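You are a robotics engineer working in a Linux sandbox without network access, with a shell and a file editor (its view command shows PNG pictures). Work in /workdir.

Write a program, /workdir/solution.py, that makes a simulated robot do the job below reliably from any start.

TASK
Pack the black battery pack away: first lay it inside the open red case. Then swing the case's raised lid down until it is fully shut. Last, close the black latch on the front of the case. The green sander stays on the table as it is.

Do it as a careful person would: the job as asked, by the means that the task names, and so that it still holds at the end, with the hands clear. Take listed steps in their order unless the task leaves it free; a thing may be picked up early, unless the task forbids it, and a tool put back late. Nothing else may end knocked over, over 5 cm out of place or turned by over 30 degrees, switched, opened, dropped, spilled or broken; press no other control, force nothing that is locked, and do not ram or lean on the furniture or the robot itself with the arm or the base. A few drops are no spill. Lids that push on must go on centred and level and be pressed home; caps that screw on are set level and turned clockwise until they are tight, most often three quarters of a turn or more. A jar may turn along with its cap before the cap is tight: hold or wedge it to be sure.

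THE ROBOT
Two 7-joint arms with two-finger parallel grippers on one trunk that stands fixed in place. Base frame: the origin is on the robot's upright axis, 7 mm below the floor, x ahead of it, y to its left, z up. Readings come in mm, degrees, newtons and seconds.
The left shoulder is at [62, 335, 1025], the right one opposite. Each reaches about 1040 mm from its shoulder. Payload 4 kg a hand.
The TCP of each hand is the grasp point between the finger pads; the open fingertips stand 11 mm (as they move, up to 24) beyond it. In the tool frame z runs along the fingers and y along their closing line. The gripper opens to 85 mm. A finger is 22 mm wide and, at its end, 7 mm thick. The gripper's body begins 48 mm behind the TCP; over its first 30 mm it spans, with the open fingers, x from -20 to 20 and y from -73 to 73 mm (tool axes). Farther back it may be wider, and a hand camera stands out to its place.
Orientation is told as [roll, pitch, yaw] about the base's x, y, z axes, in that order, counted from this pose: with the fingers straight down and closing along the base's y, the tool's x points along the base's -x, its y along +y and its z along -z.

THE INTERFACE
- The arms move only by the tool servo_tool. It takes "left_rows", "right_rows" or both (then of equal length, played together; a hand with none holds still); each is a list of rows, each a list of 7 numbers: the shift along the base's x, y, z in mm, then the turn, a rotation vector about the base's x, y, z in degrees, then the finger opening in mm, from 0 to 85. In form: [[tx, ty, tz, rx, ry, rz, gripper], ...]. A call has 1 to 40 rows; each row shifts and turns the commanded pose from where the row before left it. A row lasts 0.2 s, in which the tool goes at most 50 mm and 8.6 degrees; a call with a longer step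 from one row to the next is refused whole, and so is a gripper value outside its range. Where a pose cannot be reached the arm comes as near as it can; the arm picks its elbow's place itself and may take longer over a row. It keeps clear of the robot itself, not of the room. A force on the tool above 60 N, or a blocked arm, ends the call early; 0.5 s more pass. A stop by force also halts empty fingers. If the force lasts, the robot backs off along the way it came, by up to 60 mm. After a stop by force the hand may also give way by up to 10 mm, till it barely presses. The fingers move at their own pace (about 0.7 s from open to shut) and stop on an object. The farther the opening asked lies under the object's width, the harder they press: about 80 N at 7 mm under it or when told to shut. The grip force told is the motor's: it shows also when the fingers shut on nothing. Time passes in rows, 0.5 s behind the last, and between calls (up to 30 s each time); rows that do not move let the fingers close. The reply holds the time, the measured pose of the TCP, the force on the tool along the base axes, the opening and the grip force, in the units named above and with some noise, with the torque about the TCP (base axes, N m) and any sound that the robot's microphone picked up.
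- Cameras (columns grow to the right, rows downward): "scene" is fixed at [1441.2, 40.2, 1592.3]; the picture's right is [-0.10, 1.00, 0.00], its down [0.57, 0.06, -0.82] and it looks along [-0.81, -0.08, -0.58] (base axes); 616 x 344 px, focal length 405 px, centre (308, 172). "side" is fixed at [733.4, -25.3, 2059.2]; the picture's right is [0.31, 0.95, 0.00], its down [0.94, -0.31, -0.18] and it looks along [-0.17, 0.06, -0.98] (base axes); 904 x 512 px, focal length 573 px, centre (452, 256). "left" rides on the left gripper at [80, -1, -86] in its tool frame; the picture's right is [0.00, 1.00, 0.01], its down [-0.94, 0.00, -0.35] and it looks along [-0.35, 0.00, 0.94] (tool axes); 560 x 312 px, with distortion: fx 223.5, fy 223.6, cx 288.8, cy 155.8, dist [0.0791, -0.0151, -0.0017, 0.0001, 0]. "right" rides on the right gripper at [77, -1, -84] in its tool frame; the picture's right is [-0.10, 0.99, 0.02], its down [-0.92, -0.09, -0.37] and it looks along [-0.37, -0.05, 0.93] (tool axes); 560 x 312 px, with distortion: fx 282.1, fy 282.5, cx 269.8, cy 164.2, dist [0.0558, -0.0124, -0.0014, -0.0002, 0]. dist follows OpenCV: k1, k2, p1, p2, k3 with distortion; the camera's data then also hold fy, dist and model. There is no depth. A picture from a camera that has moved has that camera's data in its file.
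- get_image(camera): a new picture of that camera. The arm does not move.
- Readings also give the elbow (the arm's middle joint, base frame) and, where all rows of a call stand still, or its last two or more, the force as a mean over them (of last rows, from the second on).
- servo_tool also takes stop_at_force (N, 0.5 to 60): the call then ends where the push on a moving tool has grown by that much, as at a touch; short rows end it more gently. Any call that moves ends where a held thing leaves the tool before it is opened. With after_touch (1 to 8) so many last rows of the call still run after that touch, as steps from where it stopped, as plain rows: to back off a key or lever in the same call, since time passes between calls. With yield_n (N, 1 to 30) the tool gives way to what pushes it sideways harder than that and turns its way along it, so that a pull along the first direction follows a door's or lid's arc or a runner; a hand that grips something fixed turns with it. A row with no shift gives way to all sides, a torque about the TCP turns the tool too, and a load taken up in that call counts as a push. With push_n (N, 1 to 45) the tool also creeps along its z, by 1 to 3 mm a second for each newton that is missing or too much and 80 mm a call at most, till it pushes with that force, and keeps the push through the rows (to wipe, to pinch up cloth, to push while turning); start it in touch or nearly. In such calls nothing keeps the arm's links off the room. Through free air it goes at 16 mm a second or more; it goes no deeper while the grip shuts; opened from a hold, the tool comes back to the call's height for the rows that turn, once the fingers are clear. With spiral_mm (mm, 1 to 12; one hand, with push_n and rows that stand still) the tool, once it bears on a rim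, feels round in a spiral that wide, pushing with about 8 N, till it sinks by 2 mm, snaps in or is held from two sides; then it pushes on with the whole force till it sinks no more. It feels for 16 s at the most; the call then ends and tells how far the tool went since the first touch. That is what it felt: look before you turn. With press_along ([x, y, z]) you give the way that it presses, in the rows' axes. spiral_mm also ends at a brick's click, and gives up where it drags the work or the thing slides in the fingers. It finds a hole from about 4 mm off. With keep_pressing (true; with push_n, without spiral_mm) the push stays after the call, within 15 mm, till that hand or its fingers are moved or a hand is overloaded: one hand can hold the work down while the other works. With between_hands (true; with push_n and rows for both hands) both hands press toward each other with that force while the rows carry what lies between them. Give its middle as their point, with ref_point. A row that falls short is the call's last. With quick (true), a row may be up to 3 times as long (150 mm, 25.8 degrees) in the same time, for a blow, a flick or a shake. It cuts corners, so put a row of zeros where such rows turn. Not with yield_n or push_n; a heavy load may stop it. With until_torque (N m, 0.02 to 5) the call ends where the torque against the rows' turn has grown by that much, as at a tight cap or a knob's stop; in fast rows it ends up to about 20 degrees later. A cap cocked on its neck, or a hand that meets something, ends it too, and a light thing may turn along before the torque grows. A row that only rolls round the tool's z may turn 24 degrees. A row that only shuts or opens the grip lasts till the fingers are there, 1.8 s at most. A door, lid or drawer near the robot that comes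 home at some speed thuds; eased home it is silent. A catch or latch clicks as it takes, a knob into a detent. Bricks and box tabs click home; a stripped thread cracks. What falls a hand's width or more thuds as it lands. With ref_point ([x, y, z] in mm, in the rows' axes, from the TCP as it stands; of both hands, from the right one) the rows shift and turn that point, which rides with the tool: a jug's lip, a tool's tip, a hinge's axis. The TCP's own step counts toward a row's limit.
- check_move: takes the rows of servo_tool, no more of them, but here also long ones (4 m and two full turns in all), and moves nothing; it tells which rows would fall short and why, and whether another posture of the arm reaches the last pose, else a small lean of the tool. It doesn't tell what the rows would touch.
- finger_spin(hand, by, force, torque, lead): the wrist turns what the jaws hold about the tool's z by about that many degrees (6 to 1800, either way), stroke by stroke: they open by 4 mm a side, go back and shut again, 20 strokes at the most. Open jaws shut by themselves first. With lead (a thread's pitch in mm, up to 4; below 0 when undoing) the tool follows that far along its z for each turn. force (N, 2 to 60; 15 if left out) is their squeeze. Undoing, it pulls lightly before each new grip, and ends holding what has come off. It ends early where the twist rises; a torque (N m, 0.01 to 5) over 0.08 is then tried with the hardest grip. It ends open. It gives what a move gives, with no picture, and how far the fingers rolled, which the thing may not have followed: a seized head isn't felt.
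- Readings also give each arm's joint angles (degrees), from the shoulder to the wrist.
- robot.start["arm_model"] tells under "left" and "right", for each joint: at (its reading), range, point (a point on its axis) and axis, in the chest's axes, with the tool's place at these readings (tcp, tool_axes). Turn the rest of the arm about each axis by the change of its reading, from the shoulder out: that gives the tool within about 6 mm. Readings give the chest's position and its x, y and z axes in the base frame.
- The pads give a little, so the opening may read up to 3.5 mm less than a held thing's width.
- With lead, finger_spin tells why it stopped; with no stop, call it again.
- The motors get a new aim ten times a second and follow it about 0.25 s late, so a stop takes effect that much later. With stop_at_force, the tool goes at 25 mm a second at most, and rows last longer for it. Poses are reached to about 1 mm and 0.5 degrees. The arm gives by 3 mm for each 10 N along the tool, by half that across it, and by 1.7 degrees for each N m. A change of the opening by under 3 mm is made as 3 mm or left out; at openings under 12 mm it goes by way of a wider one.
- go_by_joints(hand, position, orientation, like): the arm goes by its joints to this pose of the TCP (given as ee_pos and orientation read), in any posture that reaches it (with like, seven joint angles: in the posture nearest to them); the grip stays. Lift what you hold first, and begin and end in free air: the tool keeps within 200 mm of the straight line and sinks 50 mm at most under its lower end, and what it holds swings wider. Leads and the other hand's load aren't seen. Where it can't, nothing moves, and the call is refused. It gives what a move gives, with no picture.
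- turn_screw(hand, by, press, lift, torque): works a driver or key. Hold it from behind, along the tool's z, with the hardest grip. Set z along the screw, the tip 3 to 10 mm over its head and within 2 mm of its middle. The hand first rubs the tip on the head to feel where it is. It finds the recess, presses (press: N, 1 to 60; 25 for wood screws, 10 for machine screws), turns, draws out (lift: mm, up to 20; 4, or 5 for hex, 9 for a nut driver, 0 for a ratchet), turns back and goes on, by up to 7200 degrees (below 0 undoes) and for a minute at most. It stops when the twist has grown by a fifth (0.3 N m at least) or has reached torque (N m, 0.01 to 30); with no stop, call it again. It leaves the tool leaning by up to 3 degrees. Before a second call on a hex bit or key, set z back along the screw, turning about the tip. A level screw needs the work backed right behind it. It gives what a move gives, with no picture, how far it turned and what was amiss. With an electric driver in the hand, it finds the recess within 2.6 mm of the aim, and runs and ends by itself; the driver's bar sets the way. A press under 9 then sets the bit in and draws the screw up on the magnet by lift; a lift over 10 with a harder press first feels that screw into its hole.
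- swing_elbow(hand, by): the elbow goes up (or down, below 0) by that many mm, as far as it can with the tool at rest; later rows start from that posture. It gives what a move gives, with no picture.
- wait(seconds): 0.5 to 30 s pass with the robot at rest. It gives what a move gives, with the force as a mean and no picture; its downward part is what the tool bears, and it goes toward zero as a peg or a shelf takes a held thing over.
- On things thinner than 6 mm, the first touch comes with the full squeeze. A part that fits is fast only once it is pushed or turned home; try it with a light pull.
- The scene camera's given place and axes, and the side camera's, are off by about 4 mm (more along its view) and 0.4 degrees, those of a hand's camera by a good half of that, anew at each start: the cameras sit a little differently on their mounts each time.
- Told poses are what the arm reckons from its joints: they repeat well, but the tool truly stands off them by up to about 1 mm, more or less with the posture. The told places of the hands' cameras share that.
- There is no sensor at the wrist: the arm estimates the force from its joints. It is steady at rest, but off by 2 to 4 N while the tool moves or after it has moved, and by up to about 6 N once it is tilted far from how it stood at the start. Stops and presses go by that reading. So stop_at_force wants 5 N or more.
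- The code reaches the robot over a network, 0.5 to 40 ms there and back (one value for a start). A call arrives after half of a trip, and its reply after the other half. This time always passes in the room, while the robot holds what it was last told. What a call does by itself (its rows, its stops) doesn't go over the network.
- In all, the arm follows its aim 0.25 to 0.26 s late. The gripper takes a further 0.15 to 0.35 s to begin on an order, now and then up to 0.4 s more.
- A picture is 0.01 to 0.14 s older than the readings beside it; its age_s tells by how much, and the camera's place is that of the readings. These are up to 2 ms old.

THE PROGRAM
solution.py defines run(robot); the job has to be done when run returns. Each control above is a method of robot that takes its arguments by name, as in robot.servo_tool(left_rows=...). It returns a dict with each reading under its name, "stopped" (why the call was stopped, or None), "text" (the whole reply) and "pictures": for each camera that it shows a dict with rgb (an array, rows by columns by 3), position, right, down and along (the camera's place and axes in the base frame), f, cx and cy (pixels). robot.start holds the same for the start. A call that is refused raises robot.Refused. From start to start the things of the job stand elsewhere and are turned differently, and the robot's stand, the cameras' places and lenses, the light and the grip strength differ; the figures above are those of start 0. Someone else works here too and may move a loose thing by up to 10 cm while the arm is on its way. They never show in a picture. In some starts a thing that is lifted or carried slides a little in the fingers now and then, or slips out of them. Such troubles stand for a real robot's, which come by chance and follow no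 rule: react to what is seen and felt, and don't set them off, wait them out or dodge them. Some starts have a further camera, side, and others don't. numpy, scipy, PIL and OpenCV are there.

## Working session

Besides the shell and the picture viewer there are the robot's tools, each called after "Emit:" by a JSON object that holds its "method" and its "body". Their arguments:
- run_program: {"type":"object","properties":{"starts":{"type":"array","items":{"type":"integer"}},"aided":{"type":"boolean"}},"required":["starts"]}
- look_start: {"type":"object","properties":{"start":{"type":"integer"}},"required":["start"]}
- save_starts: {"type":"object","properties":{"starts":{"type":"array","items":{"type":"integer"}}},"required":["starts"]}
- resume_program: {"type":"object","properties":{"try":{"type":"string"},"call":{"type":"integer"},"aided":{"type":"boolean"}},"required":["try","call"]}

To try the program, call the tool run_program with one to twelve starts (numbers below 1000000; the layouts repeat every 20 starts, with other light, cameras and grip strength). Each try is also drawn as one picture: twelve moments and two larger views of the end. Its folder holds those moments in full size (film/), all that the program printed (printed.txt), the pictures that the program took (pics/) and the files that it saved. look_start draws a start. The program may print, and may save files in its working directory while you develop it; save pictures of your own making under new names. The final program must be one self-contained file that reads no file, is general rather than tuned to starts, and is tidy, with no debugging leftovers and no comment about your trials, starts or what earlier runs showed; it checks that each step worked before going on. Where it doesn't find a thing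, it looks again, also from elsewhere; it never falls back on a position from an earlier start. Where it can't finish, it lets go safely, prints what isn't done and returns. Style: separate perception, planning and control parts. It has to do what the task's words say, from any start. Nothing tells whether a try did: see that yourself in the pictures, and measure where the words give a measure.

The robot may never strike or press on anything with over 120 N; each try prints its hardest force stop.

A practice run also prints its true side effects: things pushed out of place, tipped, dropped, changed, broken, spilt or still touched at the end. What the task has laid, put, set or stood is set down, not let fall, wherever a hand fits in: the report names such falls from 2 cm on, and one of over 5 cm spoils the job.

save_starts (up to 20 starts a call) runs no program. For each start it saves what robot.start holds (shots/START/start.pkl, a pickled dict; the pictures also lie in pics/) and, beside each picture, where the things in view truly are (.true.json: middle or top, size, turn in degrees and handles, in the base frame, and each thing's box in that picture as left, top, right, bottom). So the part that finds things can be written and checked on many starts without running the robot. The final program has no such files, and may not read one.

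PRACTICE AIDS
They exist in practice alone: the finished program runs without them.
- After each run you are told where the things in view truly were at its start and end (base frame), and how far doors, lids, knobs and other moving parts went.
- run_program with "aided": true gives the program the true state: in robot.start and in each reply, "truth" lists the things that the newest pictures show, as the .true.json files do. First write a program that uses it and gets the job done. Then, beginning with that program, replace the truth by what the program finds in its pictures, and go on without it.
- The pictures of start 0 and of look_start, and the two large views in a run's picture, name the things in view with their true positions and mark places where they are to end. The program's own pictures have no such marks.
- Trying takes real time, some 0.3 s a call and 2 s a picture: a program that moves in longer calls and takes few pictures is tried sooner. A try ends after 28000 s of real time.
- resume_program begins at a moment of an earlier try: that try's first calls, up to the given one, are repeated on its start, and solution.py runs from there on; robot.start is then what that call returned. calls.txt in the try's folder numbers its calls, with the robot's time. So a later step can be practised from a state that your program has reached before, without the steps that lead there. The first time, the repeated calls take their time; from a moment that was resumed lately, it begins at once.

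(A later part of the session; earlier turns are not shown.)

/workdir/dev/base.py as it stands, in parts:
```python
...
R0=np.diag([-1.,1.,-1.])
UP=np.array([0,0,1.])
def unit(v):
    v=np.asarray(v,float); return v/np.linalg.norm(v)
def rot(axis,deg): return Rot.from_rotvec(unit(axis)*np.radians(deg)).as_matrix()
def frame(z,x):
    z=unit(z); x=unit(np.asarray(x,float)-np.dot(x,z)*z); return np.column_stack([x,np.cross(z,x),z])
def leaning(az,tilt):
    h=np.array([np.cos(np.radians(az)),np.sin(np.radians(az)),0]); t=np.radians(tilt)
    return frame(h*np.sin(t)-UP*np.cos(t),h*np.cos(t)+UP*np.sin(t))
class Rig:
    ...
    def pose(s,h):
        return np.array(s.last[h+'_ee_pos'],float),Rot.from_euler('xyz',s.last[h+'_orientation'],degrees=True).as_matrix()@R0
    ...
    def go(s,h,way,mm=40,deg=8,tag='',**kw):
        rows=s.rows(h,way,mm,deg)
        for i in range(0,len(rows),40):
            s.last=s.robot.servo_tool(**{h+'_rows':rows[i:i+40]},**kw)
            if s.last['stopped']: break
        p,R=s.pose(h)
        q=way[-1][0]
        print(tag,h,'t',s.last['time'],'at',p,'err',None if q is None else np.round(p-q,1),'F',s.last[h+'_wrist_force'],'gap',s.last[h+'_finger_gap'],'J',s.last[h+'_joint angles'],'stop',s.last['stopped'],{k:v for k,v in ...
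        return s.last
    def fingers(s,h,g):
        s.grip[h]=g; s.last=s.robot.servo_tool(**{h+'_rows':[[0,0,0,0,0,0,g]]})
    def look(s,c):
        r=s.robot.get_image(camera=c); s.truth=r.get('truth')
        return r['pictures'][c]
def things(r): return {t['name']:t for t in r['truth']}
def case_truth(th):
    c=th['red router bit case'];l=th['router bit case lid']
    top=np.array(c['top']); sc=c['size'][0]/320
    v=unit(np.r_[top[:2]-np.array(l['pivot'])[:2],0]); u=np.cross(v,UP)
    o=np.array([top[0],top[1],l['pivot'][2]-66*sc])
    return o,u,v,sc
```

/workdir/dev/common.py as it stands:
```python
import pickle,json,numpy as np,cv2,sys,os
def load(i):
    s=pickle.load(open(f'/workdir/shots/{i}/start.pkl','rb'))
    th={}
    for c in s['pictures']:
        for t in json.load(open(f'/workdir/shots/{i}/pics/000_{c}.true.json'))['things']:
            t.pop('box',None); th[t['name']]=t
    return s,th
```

View /workdir/runs/002_start2/film.png

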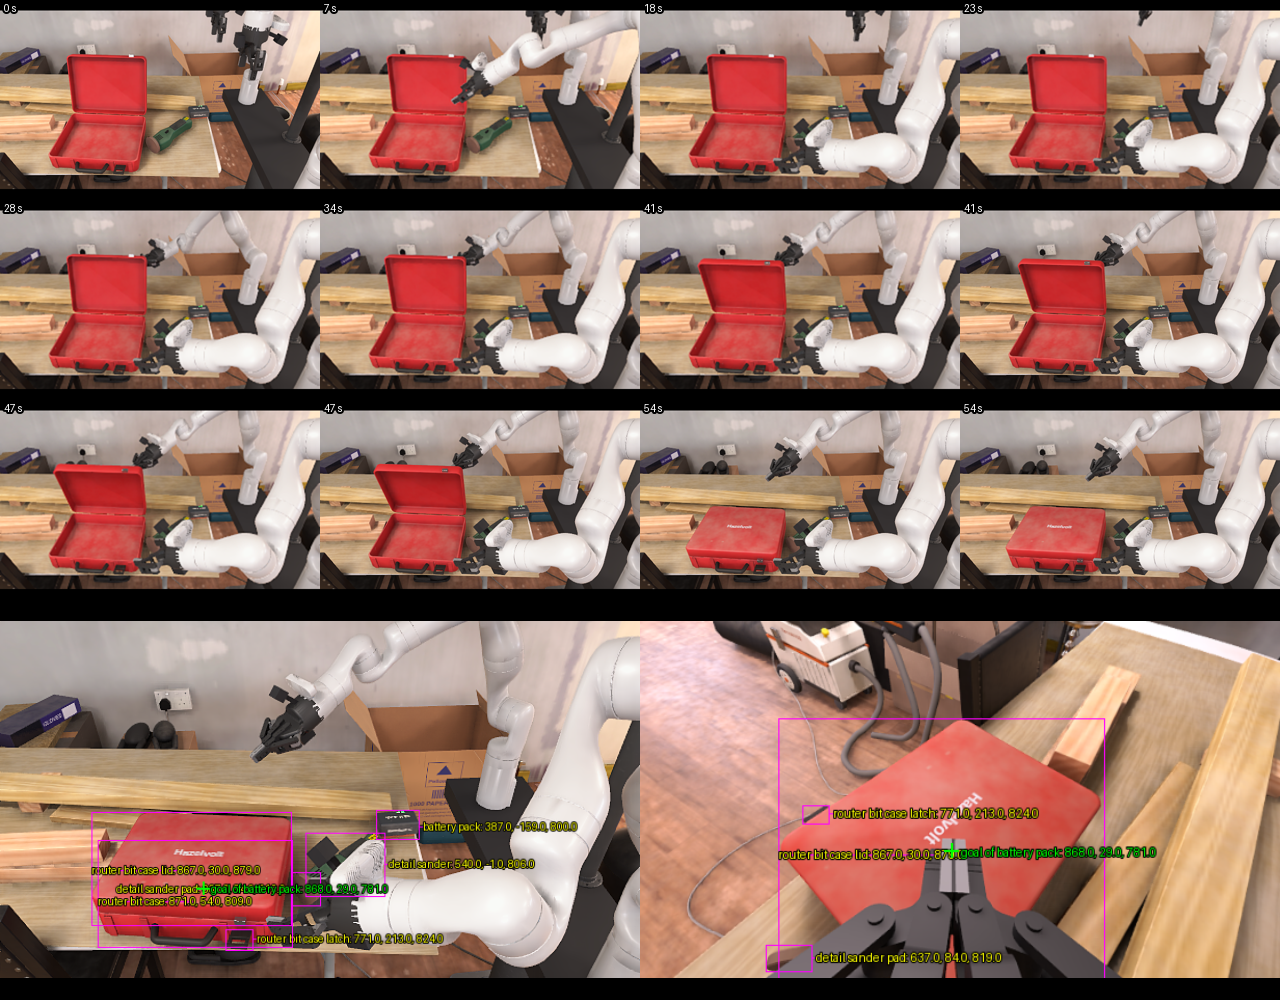

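```bash
cd /workdir && cat > dev/mont.py <<'E'
import sys,cv2,numpy as np,os
out,cols,w=sys.argv[1],int(sys.argv[2]),int(sys.argv[3]); h=w*312//560
ims=[]
for f in sys.argv[4:]:
    im=cv2.resize(cv2.imread(f),(w,h),interpolation=cv2.INTER_CUBIC if w>560 else cv2.INTER_AREA)
    cv2.putText(im,os.path.basename(f)[:-4],(4,14),0,0.45,(0,255,255),1); ims.append(im)
while len(ims)%cols: ims.append(np.zeros_like(ims[0]))
cv2.imwrite(out,np.vstack([np.hstack(ims[i:i+cols]) for i in range(0,len(ims),cols)]))
E
P=runs/002_start2/pics; python3 dev/mont.py dev/m.png 2 840 $P/004_left.png $P/006_left.png $P/008_left.png $P/014_left.png $P/020_right.png $P/044_scene.png; cat $P/004_left.json; grep -o "sound[^}]*" runs/002_start2/printed.txt | head
```

```text
{"position": [665.5, 108.3, 1219.2], "right": [-0.3344, -0.9418, -0.034], "down": [-0.8322, 0.3121, -0.4583], "along": [0.4423, -0.1249, -0.8881], "f": 258.9, "cx": 273.3, "cy": 154.3, "fy": 258.4, "dist": [0.0842, -0.0188, -0.0014, 0.0004, 0], "model": "radial", "age_s": 0.04}
```

View /workdir/dev/m.png

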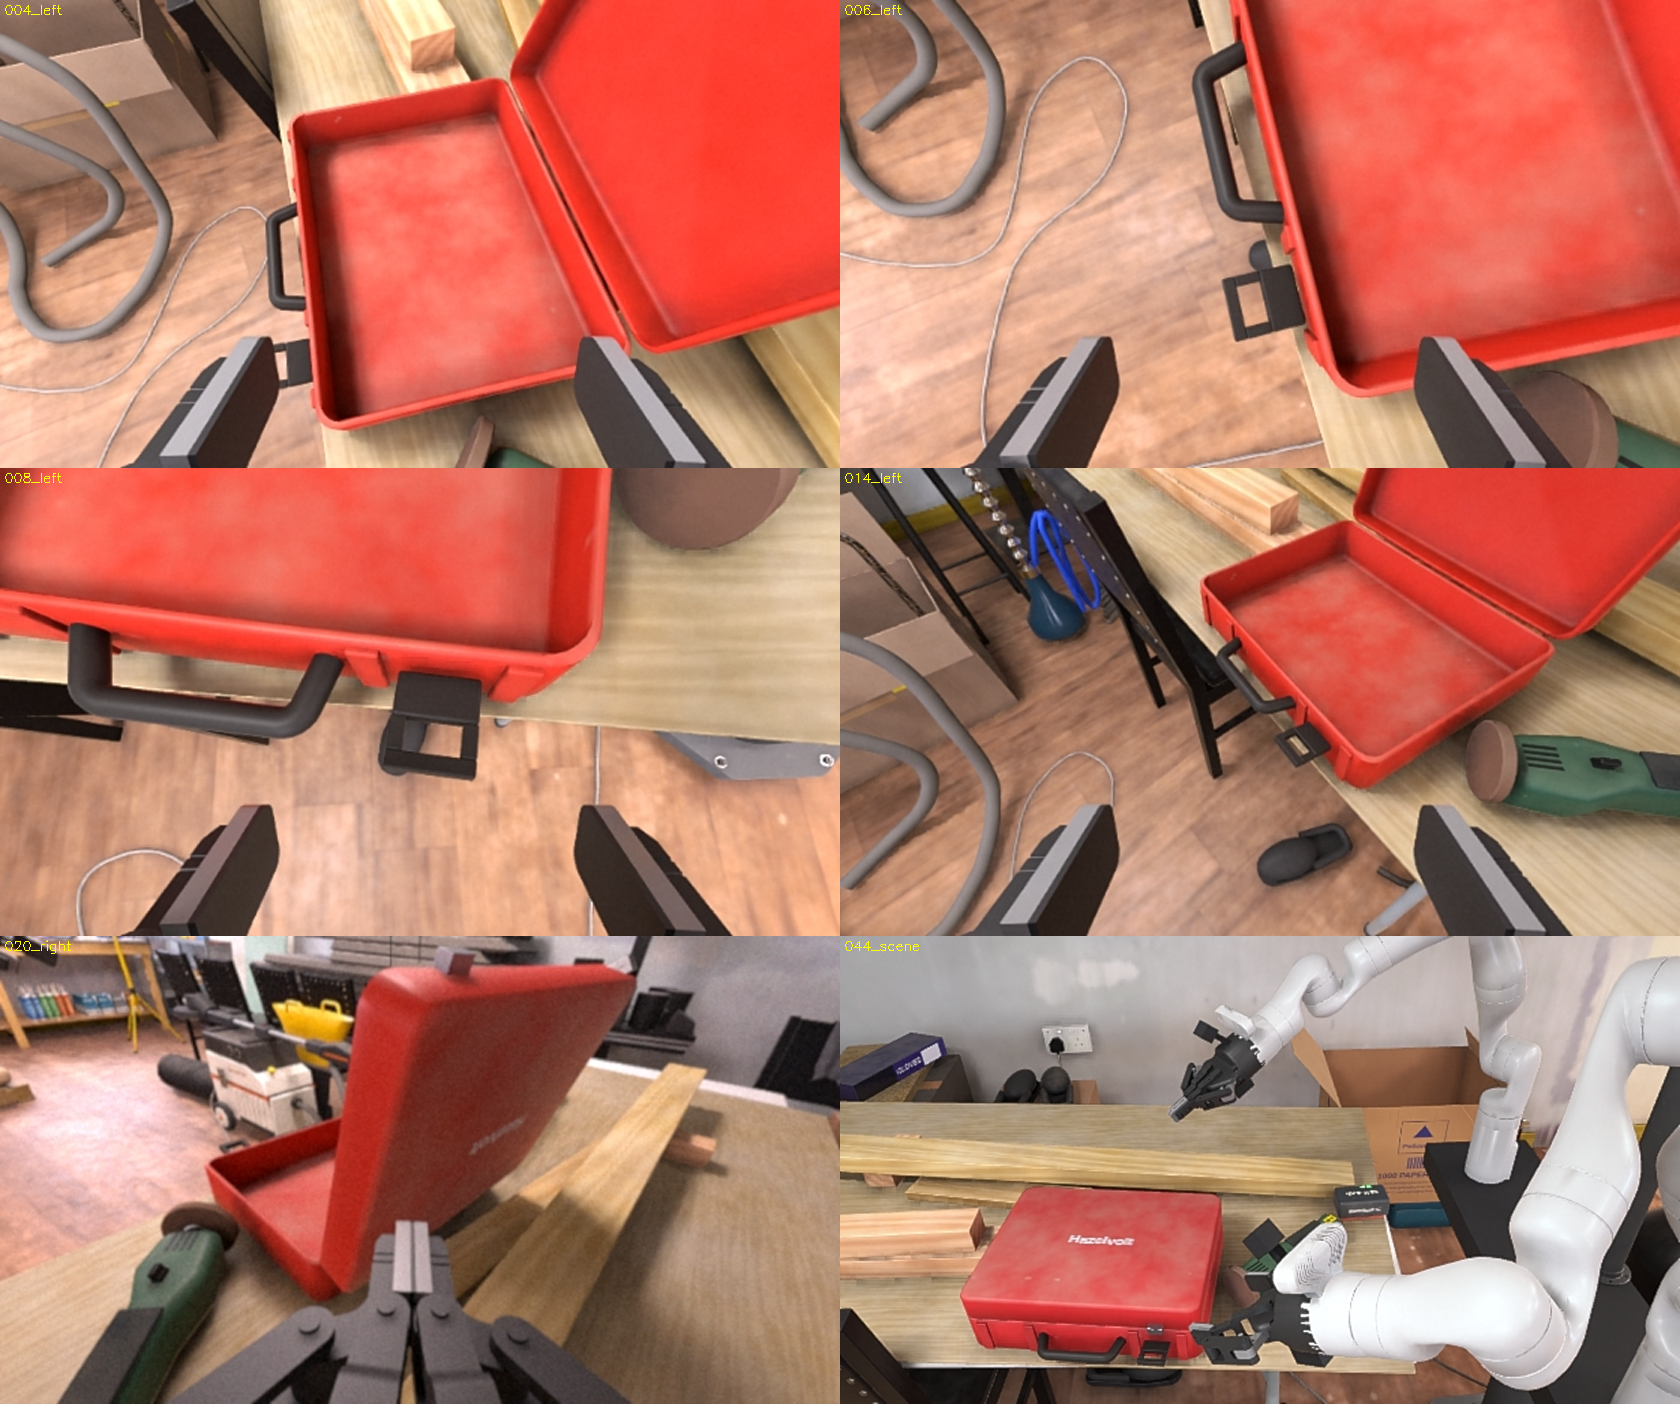

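```bash
cd /workdir && cat >> dev/common.py <<'E'
from base import *
def loadpic(f):
    p=json.load(open(f[:-4]+'.json')); p={k:(np.array(v) if isinstance(v,list) else v) for k,v in p.items()}
    p['rgb']=cv2.imread(f)[:,:,::-1].copy(); return p
def proj(p,X):
    d=np.asarray(X,float)-p['position']; z=d@p['along']; x=d@p['right']/z; y=d@p['down']/z
    if 'dist' in p:
        k1,k2,p1,p2,k3=p['dist']; r=x*x+y*y; g=1+k1*r+k2*r*r+k3*r**3
        x,y=x*g+2*p1*x*y+p2*(r+2*x*x),y*g+p1*(r+2*y*y)+2*p2*x*y
    return np.stack([p['cx']+p['f']*x,p['cy']+p.get('fy',p['f'])*y],-1)
def rect(p,o,a,b,ra,rb,size=520,step=10):
    k=size/(ra[1]-ra[0]); A,B=np.meshgrid(ra[0]+np.arange(size)/k,rb[1]-np.arange(int((rb[1]-rb[0])*k))/k)
    m=proj(p,o+A[...,None]*a+B[...,None]*b).astype(np.float32)-0.5
    im=cv2.remap(p['rgb'],m[...,0],m[...,1],cv2.INTER_CUBIC); im=(255*(im/255)**0.7).astype(np.uint8); ov=im.copy()
    for x in range(-(-ra[0]//step)*step,ra[1],step):
        cv2.line(ov,(int((x-ra[0])*k),0),(int((x-ra[0])*k),2000),(0,255,255),1)
    for y in range(-(-rb[0]//step)*step,rb[1],step):
        cv2.line(ov,(0,int((rb[1]-y)*k)),(2000,int((rb[1]-y)*k)),(0,255,255),1)
    im=cv2.addWeighted(im,.75,ov,.25,0)
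    for x in range(-(-ra[0]//step)*step,ra[1],step): cv2.putText(im,str(x),(int((x-ra[0])*k)+1,10),0,.35,(255,255,0))
    for y in range(-(-rb[0]//step)*step,rb[1],step): cv2.putText(im,str(y),(1,int((rb[1]-y)*k)-2),0,.35,(255,255,0))
    return im
E
cd dev && cat > meas.py <<'E'
from common import *
s,th=load(2); o,u,v,sc=case_truth(th); P=lambda a,b,c:o+sc*(a*u+b*v+c*UP)
D='../runs/002_start2/pics/'
d=v*np.cos(np.radians(10))+UP*np.sin(np.radians(10))
a=np.radians(105); ld=v*np.cos(a)+UP*np.sin(a); ln=UP*np.cos(a)-v*np.sin(a)
ims=[rect(loadpic(D+'006_left.png'),P(-115.3,147,44),u*sc,d*sc,(-40,40),(-20,60)),
rect(loadpic(D+'008_left.png'),P(-115.3,147,44),u*sc,d*sc,(-40,40),(-20,60)),
rect(loadpic(D+'006_left.png'),P(0,0,66),u*sc,v*sc,(-200,-120),(80,160)),
rect(loadpic(D+'020_right.png'),P(-180,-140,66),ln*sc,ld*sc,(-20,80),(200,300)),
rect(loadpic(D+'020_right.png'),P(-126,-140,66),ln*sc,ld*sc,(-20,60),(240,320)),
rect(loadpic(D+'044_scene.png'),P(-115.3,147,0),-u*sc,UP*sc,(-70,70),(-10,130))]
cv2.imwrite('m.png',np.vstack([np.hstack(ims[:3]),np.hstack(ims[3:])])[:,:,::-1])
E
python3 meas.py
```

```text
(no output)
```

View /workdir/dev/m.png

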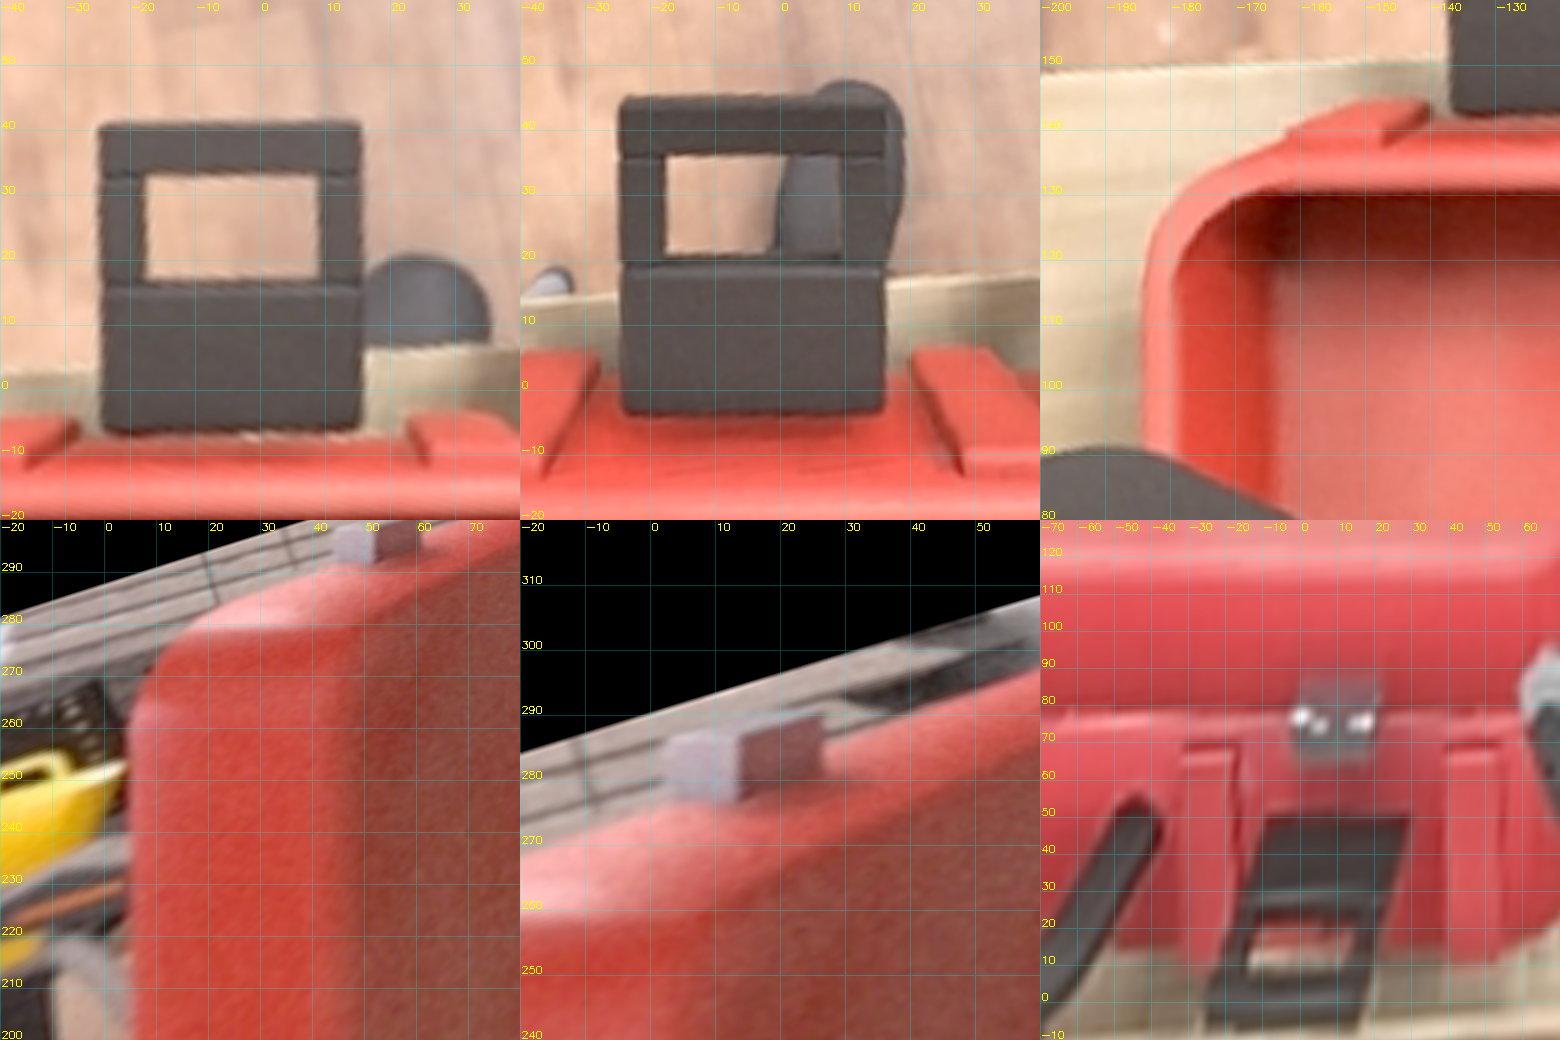

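```bash
cd /workdir && python3 - <<'E'
s=open('dev/base.py').read()
s=s.replace("""{k:v for k,v in s.last.items() if 'sound' in k})""","""{k:v for k,v in s.last.items() if k not in s.robot.start and 'allow' not in k})""")
s=s.replace("'J',s.last[h+'_joint angles']","'J',np.round(s.last[h+'_joint angles']).astype(int)")
open('dev/base.py','w').write(s)
E
cat > dev/exp2.py <<'E'
def run(robot):
    g=Rig(robot); th=things(robot.start); o,u,v,sc=case_truth(th)
    P=lambda a,b,c:o+sc*(a*u+b*v+c*UP)
    yaw=np.degrees(np.arctan2(u[1],u[0]))
    def state(cam='left'):
        g.look(cam); t=things({'truth':g.truth})
        print('   >>',[(n[-6:],t[n].get('now'),t[n].get('pivot',t[n].get('centre'))) for n in('router bit case lid','router bit case latch','battery pack') if n in t])
    g.go('right',[([380,-330,1250],rot(UP,-90)@R0),([400,-480,1230],leaning(10,20))])
    b=th['battery pack']; c=np.array(b['centre']); az=(b['yaw']+55+90)%180-90-55
    R=leaning(az,30); z=R[:,2]; gp=c+UP*8
    g.go('left',[([450,150,1200],rot(UP,80)@R0),([480,50,1130],leaning(-40,20)),(gp+UP*200,R)],tag='over'); g.look('left')
    g.grip['left']=b['size'][1]+14
    g.go('left',[(gp+UP*70,R)],tag='hover'); g.look('left')
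    g.go('left',[(gp,R)],mm=10,stop_at_force=10,tag='down'); g.look('left')
    g.fingers('left',0)
    g.go('left',[(gp+UP*110,R)],tag='lift'); state()
    R=leaning(-25,30); pp=P(-50,20,6)+UP*(gp[2]-o[2])
    g.go('left',[(pp+UP*110,R)],tag='carry'); state()
    g.go('left',[(pp+UP*15,R)])
    g.go('left',[(pp-UP*8,R)],mm=3,stop_at_force=8,tag='set')
    g.fingers('left',80)
    g.go('left',[(pp+UP*130,R)],tag='up'); state()
    hinge=P(0,-140,66)
    def cage(a,back=0,off=0):
        gam=np.radians(np.interp(a,[0,105],[18,-5])); a=np.radians(a); be=np.radians(25)
        d=v*np.cos(a)+UP*np.sin(a); n=UP*np.cos(a)-v*np.sin(a)
        z=(u*np.cos(be)-d*np.sin(be))*np.cos(gam)-n*np.sin(gam)
        R=frame(z,u*np.sin(be)+d*np.cos(be))
        return hinge+sc*(-180*u+240*d+21*n)+n*off+z*(10-back),R
    g.grip['left']=75
    p,R=cage(105,90)
    g.go('left',[(P(-230,-20,290),leaning(yaw-20,55)),(p,R)],tag='pre'); state()
    g.go('left',[cage(105)],mm=20,tag='cage'); state()
    g.go('left',[cage(a) for a in np.linspace(100,50,11)],tag='swing'); state()
    g.go('left',[cage(a) for a in np.linspace(45,15,9)],tag='swing'); state()
    g.go('left',[cage(a,8) for a in np.linspace(14,4,11)],stop_at_force=8,tag='end'); state()
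    p,R=g.pose('left')
    g.go('left',[(p+UP*2,R),(p+UP*2-30*unit(R[:,2]*[1,1,0]),R)],mm=4,tag='out'); state()
    g.go('left',[(P(-250,200,200),leaning(yaw-40,65))],tag='away'); state()
    g.grip['left']=0
    def latch(vv,zz,pitch):
        R=leaning(yaw-55,90-pitch)
        return P(-115.3,147+vv,44+zz)-R[:,2]*24+v*4,R
    g.go('left',[latch(80,60,20),latch(70,-20,20)],tag='front'); state()
    g.go('left',[latch(30,-18,20)],mm=10,stop_at_force=10,tag='under'); state()
    for zz in (0,10,20,30,40):
        g.go('left',[latch(30,zz,20)],mm=4,tag=f'lift{zz}'); state()
    g.go('left',[latch(45,42,13)],tag='back'); state()
    for vv in (20,12,8,4,2,0,-2,-4):
        g.go('left',[latch(2.5+vv,42,13)],mm=4,tag=f'push{vv}'); state()
    g.go('left',[latch(45,42,13)],tag='back'); state()
    g.go('left',[latch(80,90,30)],tag='back'); state()
E
cat dev/base.py dev/exp2.py > solution.py
```

```text
(no output)
```

Emit:
{"method": "run_program", "body": {"starts": [2], "aided": true}}

```text
start 2: the program ran to its end; ended at 75 s after 67 calls; force stops 0; side effects: none; picture: runs/003_start2/film.png
truly, at the start (base frame, mm): battery pack middle [387.0, -159.0, 800.0], turned 3.0 degrees; red router bit case top [868.0, 29.0, 781.0], turned 173.0 degrees; router bit case lid middle [840.0, -185.0, 975.0], turned to 105.0 degrees (shut 0.0, open 105.0); router bit case latch middle [771.0, 213.0, 824.0], turned to 80.0 degrees (shut 0.0, open 80.0)
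truly, at the end (base frame, mm): battery pack middle [823.0, 49.0, 806.0], turned -24.0 degrees; red router bit case top [868.0, 24.0, 781.0], turned 173.0 degrees; router bit case lid middle [868.0, 25.0, 879.0], turned to -0.0 degrees (shut 0.0, open 105.0); router bit case latch middle [768.0, 190.0, 840.0], turned to 5.4 degrees (shut 0.0, open 80.0); detail sander pad middle [637.0, 84.0, 819.0], turned to 0.0 degrees (shut 0.0, open 360.0); router bit case middle [871.0, 49.0, 809.0], turned 173.0 degrees; detail sander switch middle [571.0, 28.0, 843.0], turned to -0.0 degrees (shut 0.0, open 36.0); detail sander middle [540.0, -1.0, 806.0], turned -49.0 degrees
truly, parts that move: router bit case lid turns from 0 (shut) to 105 (open) degrees: 105 at the start, -0 to 105 on the way, -0 at the end; router bit case latch turns from 0 (shut) to 80 (open) degrees: 80 at the start, 4.7 to 80 on the way, 5.4 at the end; detail sander switch turns from 0 (shut) to 36 (open) degrees: -0 at the start, -0 to -0 on the way, -0 at the end; detail sander pad turns from 0 (shut) to 360 (open) degrees: 0 at the start, 0 to 0 on the way, 0 at the end
3] stop None {}
   >> [('se lid', -0.0, [849.0, -114.0, 844.0]), (' latch', 32.6, [769.0, 195.0, 821.0]), ('y pack', None, [823.0, 54.0, 806.0])]
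push12 left t 66.6 at [761.3 234.3 869.4] err [-0.2 -0.7  0.3] F [2.5, 0.7, 0.1] gap 0.0 J [ -6  69  22  74  75 -87 -42] stop None {}
   >> [('se lid', -0.0, [849.0, -114.0, 844.0]), (' latch', 17.2, [769.0, 195.0, 821.0]), ('y pack', None, [823.0, 54.0, 806.0])]
push8 left t 67.3 at [761.3 231.4 868.4] err [ 0.3  0.5 -0.7] F [3.0, 1.8, 1.4] gap 0.0 J [ -6  70  22  73  75 -87 -42] stop None {}
   >> [('se lid', -0.0, [849.0, -114.0, 844.0]), (' latch', 12.6, [769.0, 195.0, 821.0]), ('y pack', None, [823.0, 54.0, 806.0])]
push4 left t 68.3 at [760.7 226.9 869.2] err [0.3 0.1 0.1] F [2.2, 0.8, 1.7] gap 0.0 J [ -5  69  22  74  75 -87 -42] stop None {}
   >> [('se lid', -0.0, [849.0, -114.0, 843.0]), (' latch', 5.4, [769.0, 195.0, 821.0]), ('y pack', None, [823.0, 54.0, 806.0])]
push2 left t 69.0 at [759.6 225.6 869.2] err [-0.6  0.8  0.1] F [2.5, 2.8, 1.7] gap 0.0 J [ -5  69  22  75  75 -87 -42] stop None {}
   >> [('se lid', -0.0, [849.0, -114.0, 844.0]), (' latch', 5.2, [769.0, 195.0, 821.0]), ('y pack', None, [823.0, 54.0, 806.0])]
push0 left t 69.7 at [760.1 224.9 869.1] err [0.2 2.2 0. ] F [1.7, 4.8, 1.6] gap 0.0 J [ -5  69  21  75  75 -87 -41] stop None {}
   >> [('se lid', -0.0, [849.0, -114.0, 844.0]), (' latch', 4.9, [769.0, 195.0, 821.0]), ('y pack', None, [823.0, 54.0, 806.0])]
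push-2 left t 70.7 at [759.8 222.  869.1] err [0.2 1.3 0. ] F [2.8, 7.0, 0.0] gap 0.0 J [ -5  69  21  75  75 -87 -42] stop None {}
   >> [('se lid', -0.0, [850.0, -117.0, 844.0]), (' latch', 4.7, [768.0, 192.0, 821.0]), ('y pack', None, [823.0, 52.0, 806.0])]
push-4 left t 71.4 at [759.5 218.1 869.6] err [ 0.1 -0.5  0.5] F [3.3, 7.1, -0.2] gap 0.0 J [ -4  68  21  75  75 -86 -41] stop None {}
   >> [('se lid', -0.0, [852.0, -120.0, 844.0]), (' latch', 4.8, [768.0, 189.0, 821.0]), ('y pack', None, [823.0, 49.0, 806.0])]
back left t 73.1 at [765.8 262.1 869.7] err [ 0.1 -4.2  0.6] F [3.2, -1.4, 0.3] gap 0.0 J [ -9  70  22  70  77 -89 -44] stop None {}
   >> [('se lid', -0.0, [852.0, -120.0, 843.0]), (' latch', 5.4, [768.0, 189.0, 821.0]), ('y pack', None, [823.0, 49.0, 806.0])]
back left t 75.0 at [771.9 300.6 924.2] err [ 0.2  0.7 -1.1] F [1.3, 0.1, 0.5] gap 0.0 J [ -5  61  33  65  89 -85 -61] stop None {}
   >> [('se lid', -0.0, [852.0, -120.0, 843.0]), (' latch', 5.4, [768.0, 189.0, 821.0]), ('y pack', None, [823.0, 49.0, 806.0])]
```

```bash
cd /workdir && head -48 runs/003_start2/printed.txt | sed -e "s/, ('y pack.*//" -e 's/ stop None {}//' -e 's/ at \[[^]]*\]//' | cut -c1-230; ls runs/003_start2/pics | grep left.png | tr '\n' ' '
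```

```text
 right t 5.2 err [-0.9 -0.7  0.6] F [0.9, 1.5, -2.0] gap 85.1 J [ -6  -3  28  79 -12  89  42]
over left t 11.7 err [ 1.1 -0.5  0.5] F [-0.5, 2.4, 0.1] gap 85.1 J [ 99  40  52  77  -5  60 -59]
hover left t 14.0 err [-0.7  0.   0.2] F [2.7, 2.3, 2.5] gap 72.3 J [ 94  46  40  88   1  42 -70]
down left t 17.4 err [-1.2 -3.4 13.6] F [0.4, 3.3, 1.3] gap 72.3 J [ 93  51  38  91  -1  34 -72] stop stopped in row 8 (left hand): the force on the tool changed by as much as was asked; the commanded pose now lies on the row's li
lift left t 20.4 err [ 2.2  3.2 -4.5] F [1.6, 2.1, -2.5] gap 58.7 J [ 94  43  41  85   2  48 -69]
   >> [('se lid', 105.0, [849.0, -114.0, 843.0]), (' latch', 80.0, [769.0, 195.0, 821.0])
carry left t 23.4 err [0.1 0.9 0.4] F [1.0, 1.3, -3.8] gap 58.7 J [19 56  1 47 -5 48  9]
   >> [('se lid', 105.0, [849.0, -114.0, 843.0]), (' latch', 80.0, [769.0, 195.0, 821.0])
 left t 24.6 err [ 0.9 -0.4  2. ] F [3.1, 1.6, -0.5] gap 58.4 J [18 61  0 54 -6 36 10]
set left t 25.8 err [-0.1 -1.  25. ] F [1.8, 1.5, 0.9] gap 58.4 J [18 61 -1 54 -6 36 11] stop stopped in row 3 (left hand): the force on the tool changed by as much as was asked; the commanded pose now lies on the row's line, as f
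up left t 28.9 err [ 0.4 -0.1 -0.8] F [1.2, 1.7, 2.5] gap 80.5 J [19 55  1 45 -5 50  9]
   >> [('se lid', 105.0, [849.0, -114.0, 843.0]), (' latch', 80.0, [769.0, 195.0, 821.0])
pre left t 34.3 err [ 1.1  1.1 -0.1] F [3.2, 1.9, -0.3] gap 75.2 J [ 96  47  65  81  12  26 -48]
   >> [('se lid', 105.0, [849.0, -114.0, 843.0]), (' latch', 80.0, [769.0, 195.0, 821.0])
cage left t 36.6 err [-0.6 -0.7  1.2] F [2.6, 1.8, -0.1] gap 75.2 J [ 83  53  58  72   9  24 -46]
   >> [('se lid', 105.0, [849.0, -114.0, 843.0]), (' latch', 80.0, [769.0, 195.0, 821.0])
swing left t 39.3 err [-0.8  0.4 -0.5] F [2.9, 0.2, 0.1] gap 75.2 J [ 49  30  30 110   8 -23 -62]
   >> [('se lid', 46.0, [849.0, -114.0, 844.0]), (' latch', 80.0, [769.0, 195.0, 821.0])
swing left t 41.7 err [-0.2  0.4 -0.7] F [2.6, 0.9, -2.1] gap 75.6 J [ 16  43  11 118  27 -54 -92]
   >> [('se lid', 11.1, [849.0, -114.0, 844.0]), (' latch', 80.0, [769.0, 195.0, 821.0])
end left t 44.5 err [-0.2  0.4  3.7] F [0.0, 1.7, 6.8] gap 75.6 J [  9  51   8 118  30 -64 -97]
   >> [('se lid', 2.5, [849.0, -114.0, 844.0]), (' latch', 80.0, [769.0, 195.0, 821.0])
out left t 47.0 err [ 0.6 -1.2 -2.7] F [2.8, 0.1, 0.0] gap 75.2 J [  7  50   8 123  31 -68 -95] stop None {'heard': 'thud'}
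   >> [('se lid', -0.0, [849.0, -114.0, 843.0]), (' latch', 80.0, [769.0, 195.0, 821.0])
away left t 49.9 err [ 0.5  0.7 -0.1] F [4.0, 1.0, -0.4] gap 75.2 J [  3  38  34 112  81 -76 -42]
   >> [('se lid', -0.0, [849.0, -114.0, 843.0]), (' latch', 80.0, [769.0, 195.0, 821.0])
front left t 52.2 err [ 0.3 -0.2  0.3] F [2.1, 2.1, 0.6] gap 0.0 J [ -9  76  26  64  79 -87 -46]
   >> [('se lid', -0.0, [849.0, -114.0, 843.0]), (' latch', 80.0, [769.0, 195.0, 821.0])
under left t 54.4 err [-0.8  0.  -0.6] F [3.7, 0.3, 0.7] gap 0.0 J [ -5  73  25  70  78 -84 -43]
   >> [('se lid', -0.0, [849.0, -114.0, 843.0]), (' latch', 80.0, [769.0, 195.0, 821.0])
lift0 left t 56.0 err [ 0.1 -0.5  0.2] F [3.7, -0.2, -1.7] gap 0.0 J [ -5  71  25  71  78 -84 -44]
   >> [('se lid', -0.0, [849.0, -114.0, 844.0]), (' latch', 63.2, [769.0, 195.0, 821.0])
lift10 left t 57.2 err [-0.   1.  -0.1] F [2.6, -0.7, -0.1] gap 0.0 J [ -5  70  25  71  79 -84 -45]
   >> [('se lid', -0.0, [849.0, -114.0, 843.0]), (' latch', 49.1, [769.0, 195.0, 821.0])
lift20 left t 58.4 err [ 0.7 -0.2  0.2] F [4.7, 0.2, -1.3] gap 0.0 J [ -5  69  25  71  79 -84 -46]
   >> [('se lid', -0.0, [849.0, -114.0, 844.0]), (' latch', 38.7, [769.0, 195.0, 821.0])
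lift30 left t 60.3 err [-0.  -0.2 -0.7] F [3.2, 0.4, 0.1] gap 0.0 J [ -5  68  25  72  80 -84 -46]
   >> [('se lid', -0.0, [849.0, -114.0, 843.0]), (' latch', 36.9, [769.0, 195.0, 821.0])
lift40 left t 61.4 err [-0.1  0.7 -0.3] F [3.6, 0.3, -1.3] gap 0.0 J [ -5  67  25  72  80 -84 -47]
   >> [('se lid', -0.0, [849.0, -114.0, 843.0]), (' latch', 36.9, [769.0, 195.0, 821.0])
back left t 62.9 err [ 0.  -0.8  0.8] F [4.1, -0.2, 0.2] gap 0.0 J [ -9  71  23  70  76 -90 -44]
   >> [('se lid', -0.0, [849.0, -114.0, 843.0]), (' latch', 36.9, [769.0, 195.0, 821.0])
push20 left t 65.4 err [ 0.3  0.5 -0.3] F [3.7, 2.2, 0.4] gap 0.0 J [ -7  70  22  72  76 -88 -43]
   >> [('se lid', -0.0, [849.0, -114.0, 844.0]), (' latch', 32.6, [769.0, 195.0, 821.0])
push12 left t 66.6 err [-0.2 -0.7  0.3] F [2.5, 0.7, 0.1] gap 0.0 J [ -6  69  22  74  75 -87 -42]
   >> [('se lid', -0.0, [849.0, -114.0, 844.0]), (' latch', 17.2, [769.0, 195.0, 821.0])
push8 left t 67.3 err [ 0.3  0.5 -0.7] F [3.0, 1.8, 1.4] gap 0.0 J [ -6  70  22  73  75 -87 -42]
   >> [('se lid', -0.0, [849.0, -114.0, 844.0]), (' latch', 12.6, [769.0, 195.0, 821.0])
000_left.png 005_left.png 007_left.png 010_left.png 013_left.png 016_left.png 022_left.png 025_left.png 027_left.png 030_left.png 032_left.png 035_left.png 037_left.png 040_left.png 042_left.png 044_left.png 047_left.png 049_left.png 051_left.png 053_left.png 056_left.png 058_left.png 060_left.png 063_left.png 065_left.png 067_left.png 069_left.png 071_left.png 073_left.png 075_left.png 078_left.png 080_left.png 
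```

```bash
cd /workdir && sed -n 4p runs/003_start2/printed.txt | cut -c120-; P=runs/003_start2/pics; python3 dev/mont.py dev/m.png 3 560 $P/{005,007,010,013,016,022,027,035,040,044,060,075}_left.png
```

```text
72] stop stopped in row 8 (left hand): the force on the tool changed by as much as was asked; the commanded pose now lies on the row's line, as far along as the tool got {'stopped in row 8 (left hand)': "the force on the tool changed by as much as was asked; the commanded pose now lies on the row's line, as far along as the tool got"}
```

View /workdir/dev/m.png

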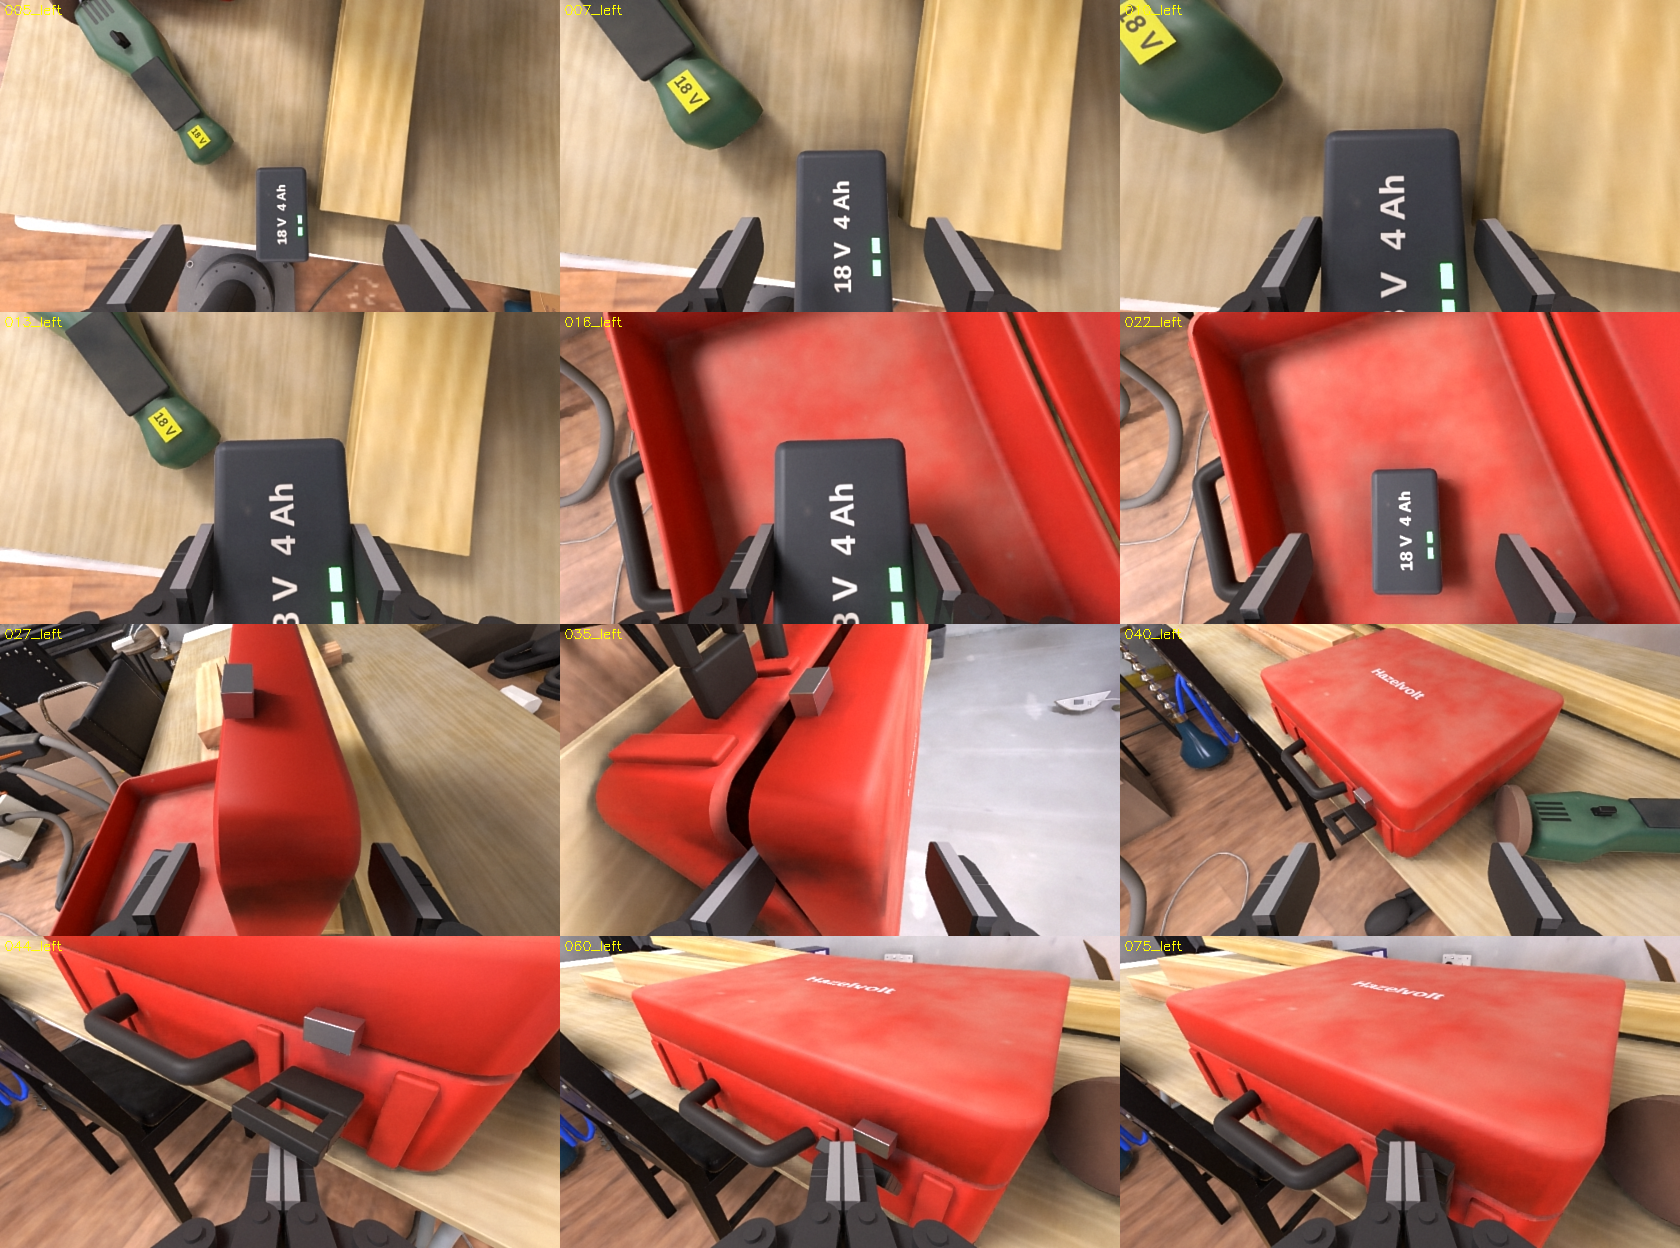

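```bash
cd /workdir && python3 - <<'E'
s=open('dev/base.py').read()
s=s.replace("'stop',s.last['stopped'],","'stop',(s.last['stopped'] or '')[:75],").replace("and 'allow' not in k}","and 'allow' not in k and 'stopped' not in k}")
open('dev/base.py','w').write(s)
E
cat > dev/exp3.py <<'E'
def run(robot):
    g=Rig(robot); g.last=robot.wait(seconds=0.5); g.look('side'); th=things({'truth':g.truth}); o,u,v,sc=case_truth(th)
    P=lambda a,b,c:o+sc*(a*u+b*v+c*UP)
    yaw=np.degrees(np.arctan2(u[1],u[0]))
    def state(cam='left'):
        g.look(cam); t=things({'truth':g.truth})
        print('   >>',[(n[-6:],t[n].get('now'),t[n].get('pivot',t[n].get('centre'))) for n in('router bit case lid','router bit case latch') if n in t],g.last['right_wrist_force'])
    g.grip['right']=0; g.grip['left']=0
    R=leaning(25,45); tip=P(-115,-30,108)
    g.go('right',[(tip-R[:,2]*24+UP*150,R),(tip-R[:,2]*24+UP*25,R)]); g.look('right')
    g.go('right',[(tip-R[:,2]*24-UP*5,R)],mm=4,stop_at_force=8,tag='touch')
    print('lid top', (g.pose('right')[0]+R[:,2]*24-R[:,0]*11-o)[2]/sc)
    r=robot.servo_tool(right_rows=[[0,0,0,0,0,0,0]]*5,push_n=35,press_along=[0,0,-1],keep_pressing=True); g.last=r
    print({k:v for k,v in r.items() if k not in('text','truth') and 'left' not in k})
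    def latch(vv,zz,pitch):
        R=leaning(yaw-55,90-pitch)
        return P(-115.3,147+vv,44+zz)-R[:,2]*24+v*4,R
    g.go('left',[latch(30,40,10)],tag='back'); state()
    for vv in (4,0,-2,-4,-6,-8,-10,-12):
        g.go('left',[latch(2.5+vv,40,10)],mm=4,tag=f'push{vv}'); state()
        if np.linalg.norm(g.last['left_wrist_force'])>40: break
    g.go('left',[latch(45,42,13)],tag='back'); state()
    g.go('left',[latch(60,10,20)],tag='back'); state(); g.look('scene')
E
cat dev/base.py dev/exp3.py > solution.py
```

```text
(no output)
```

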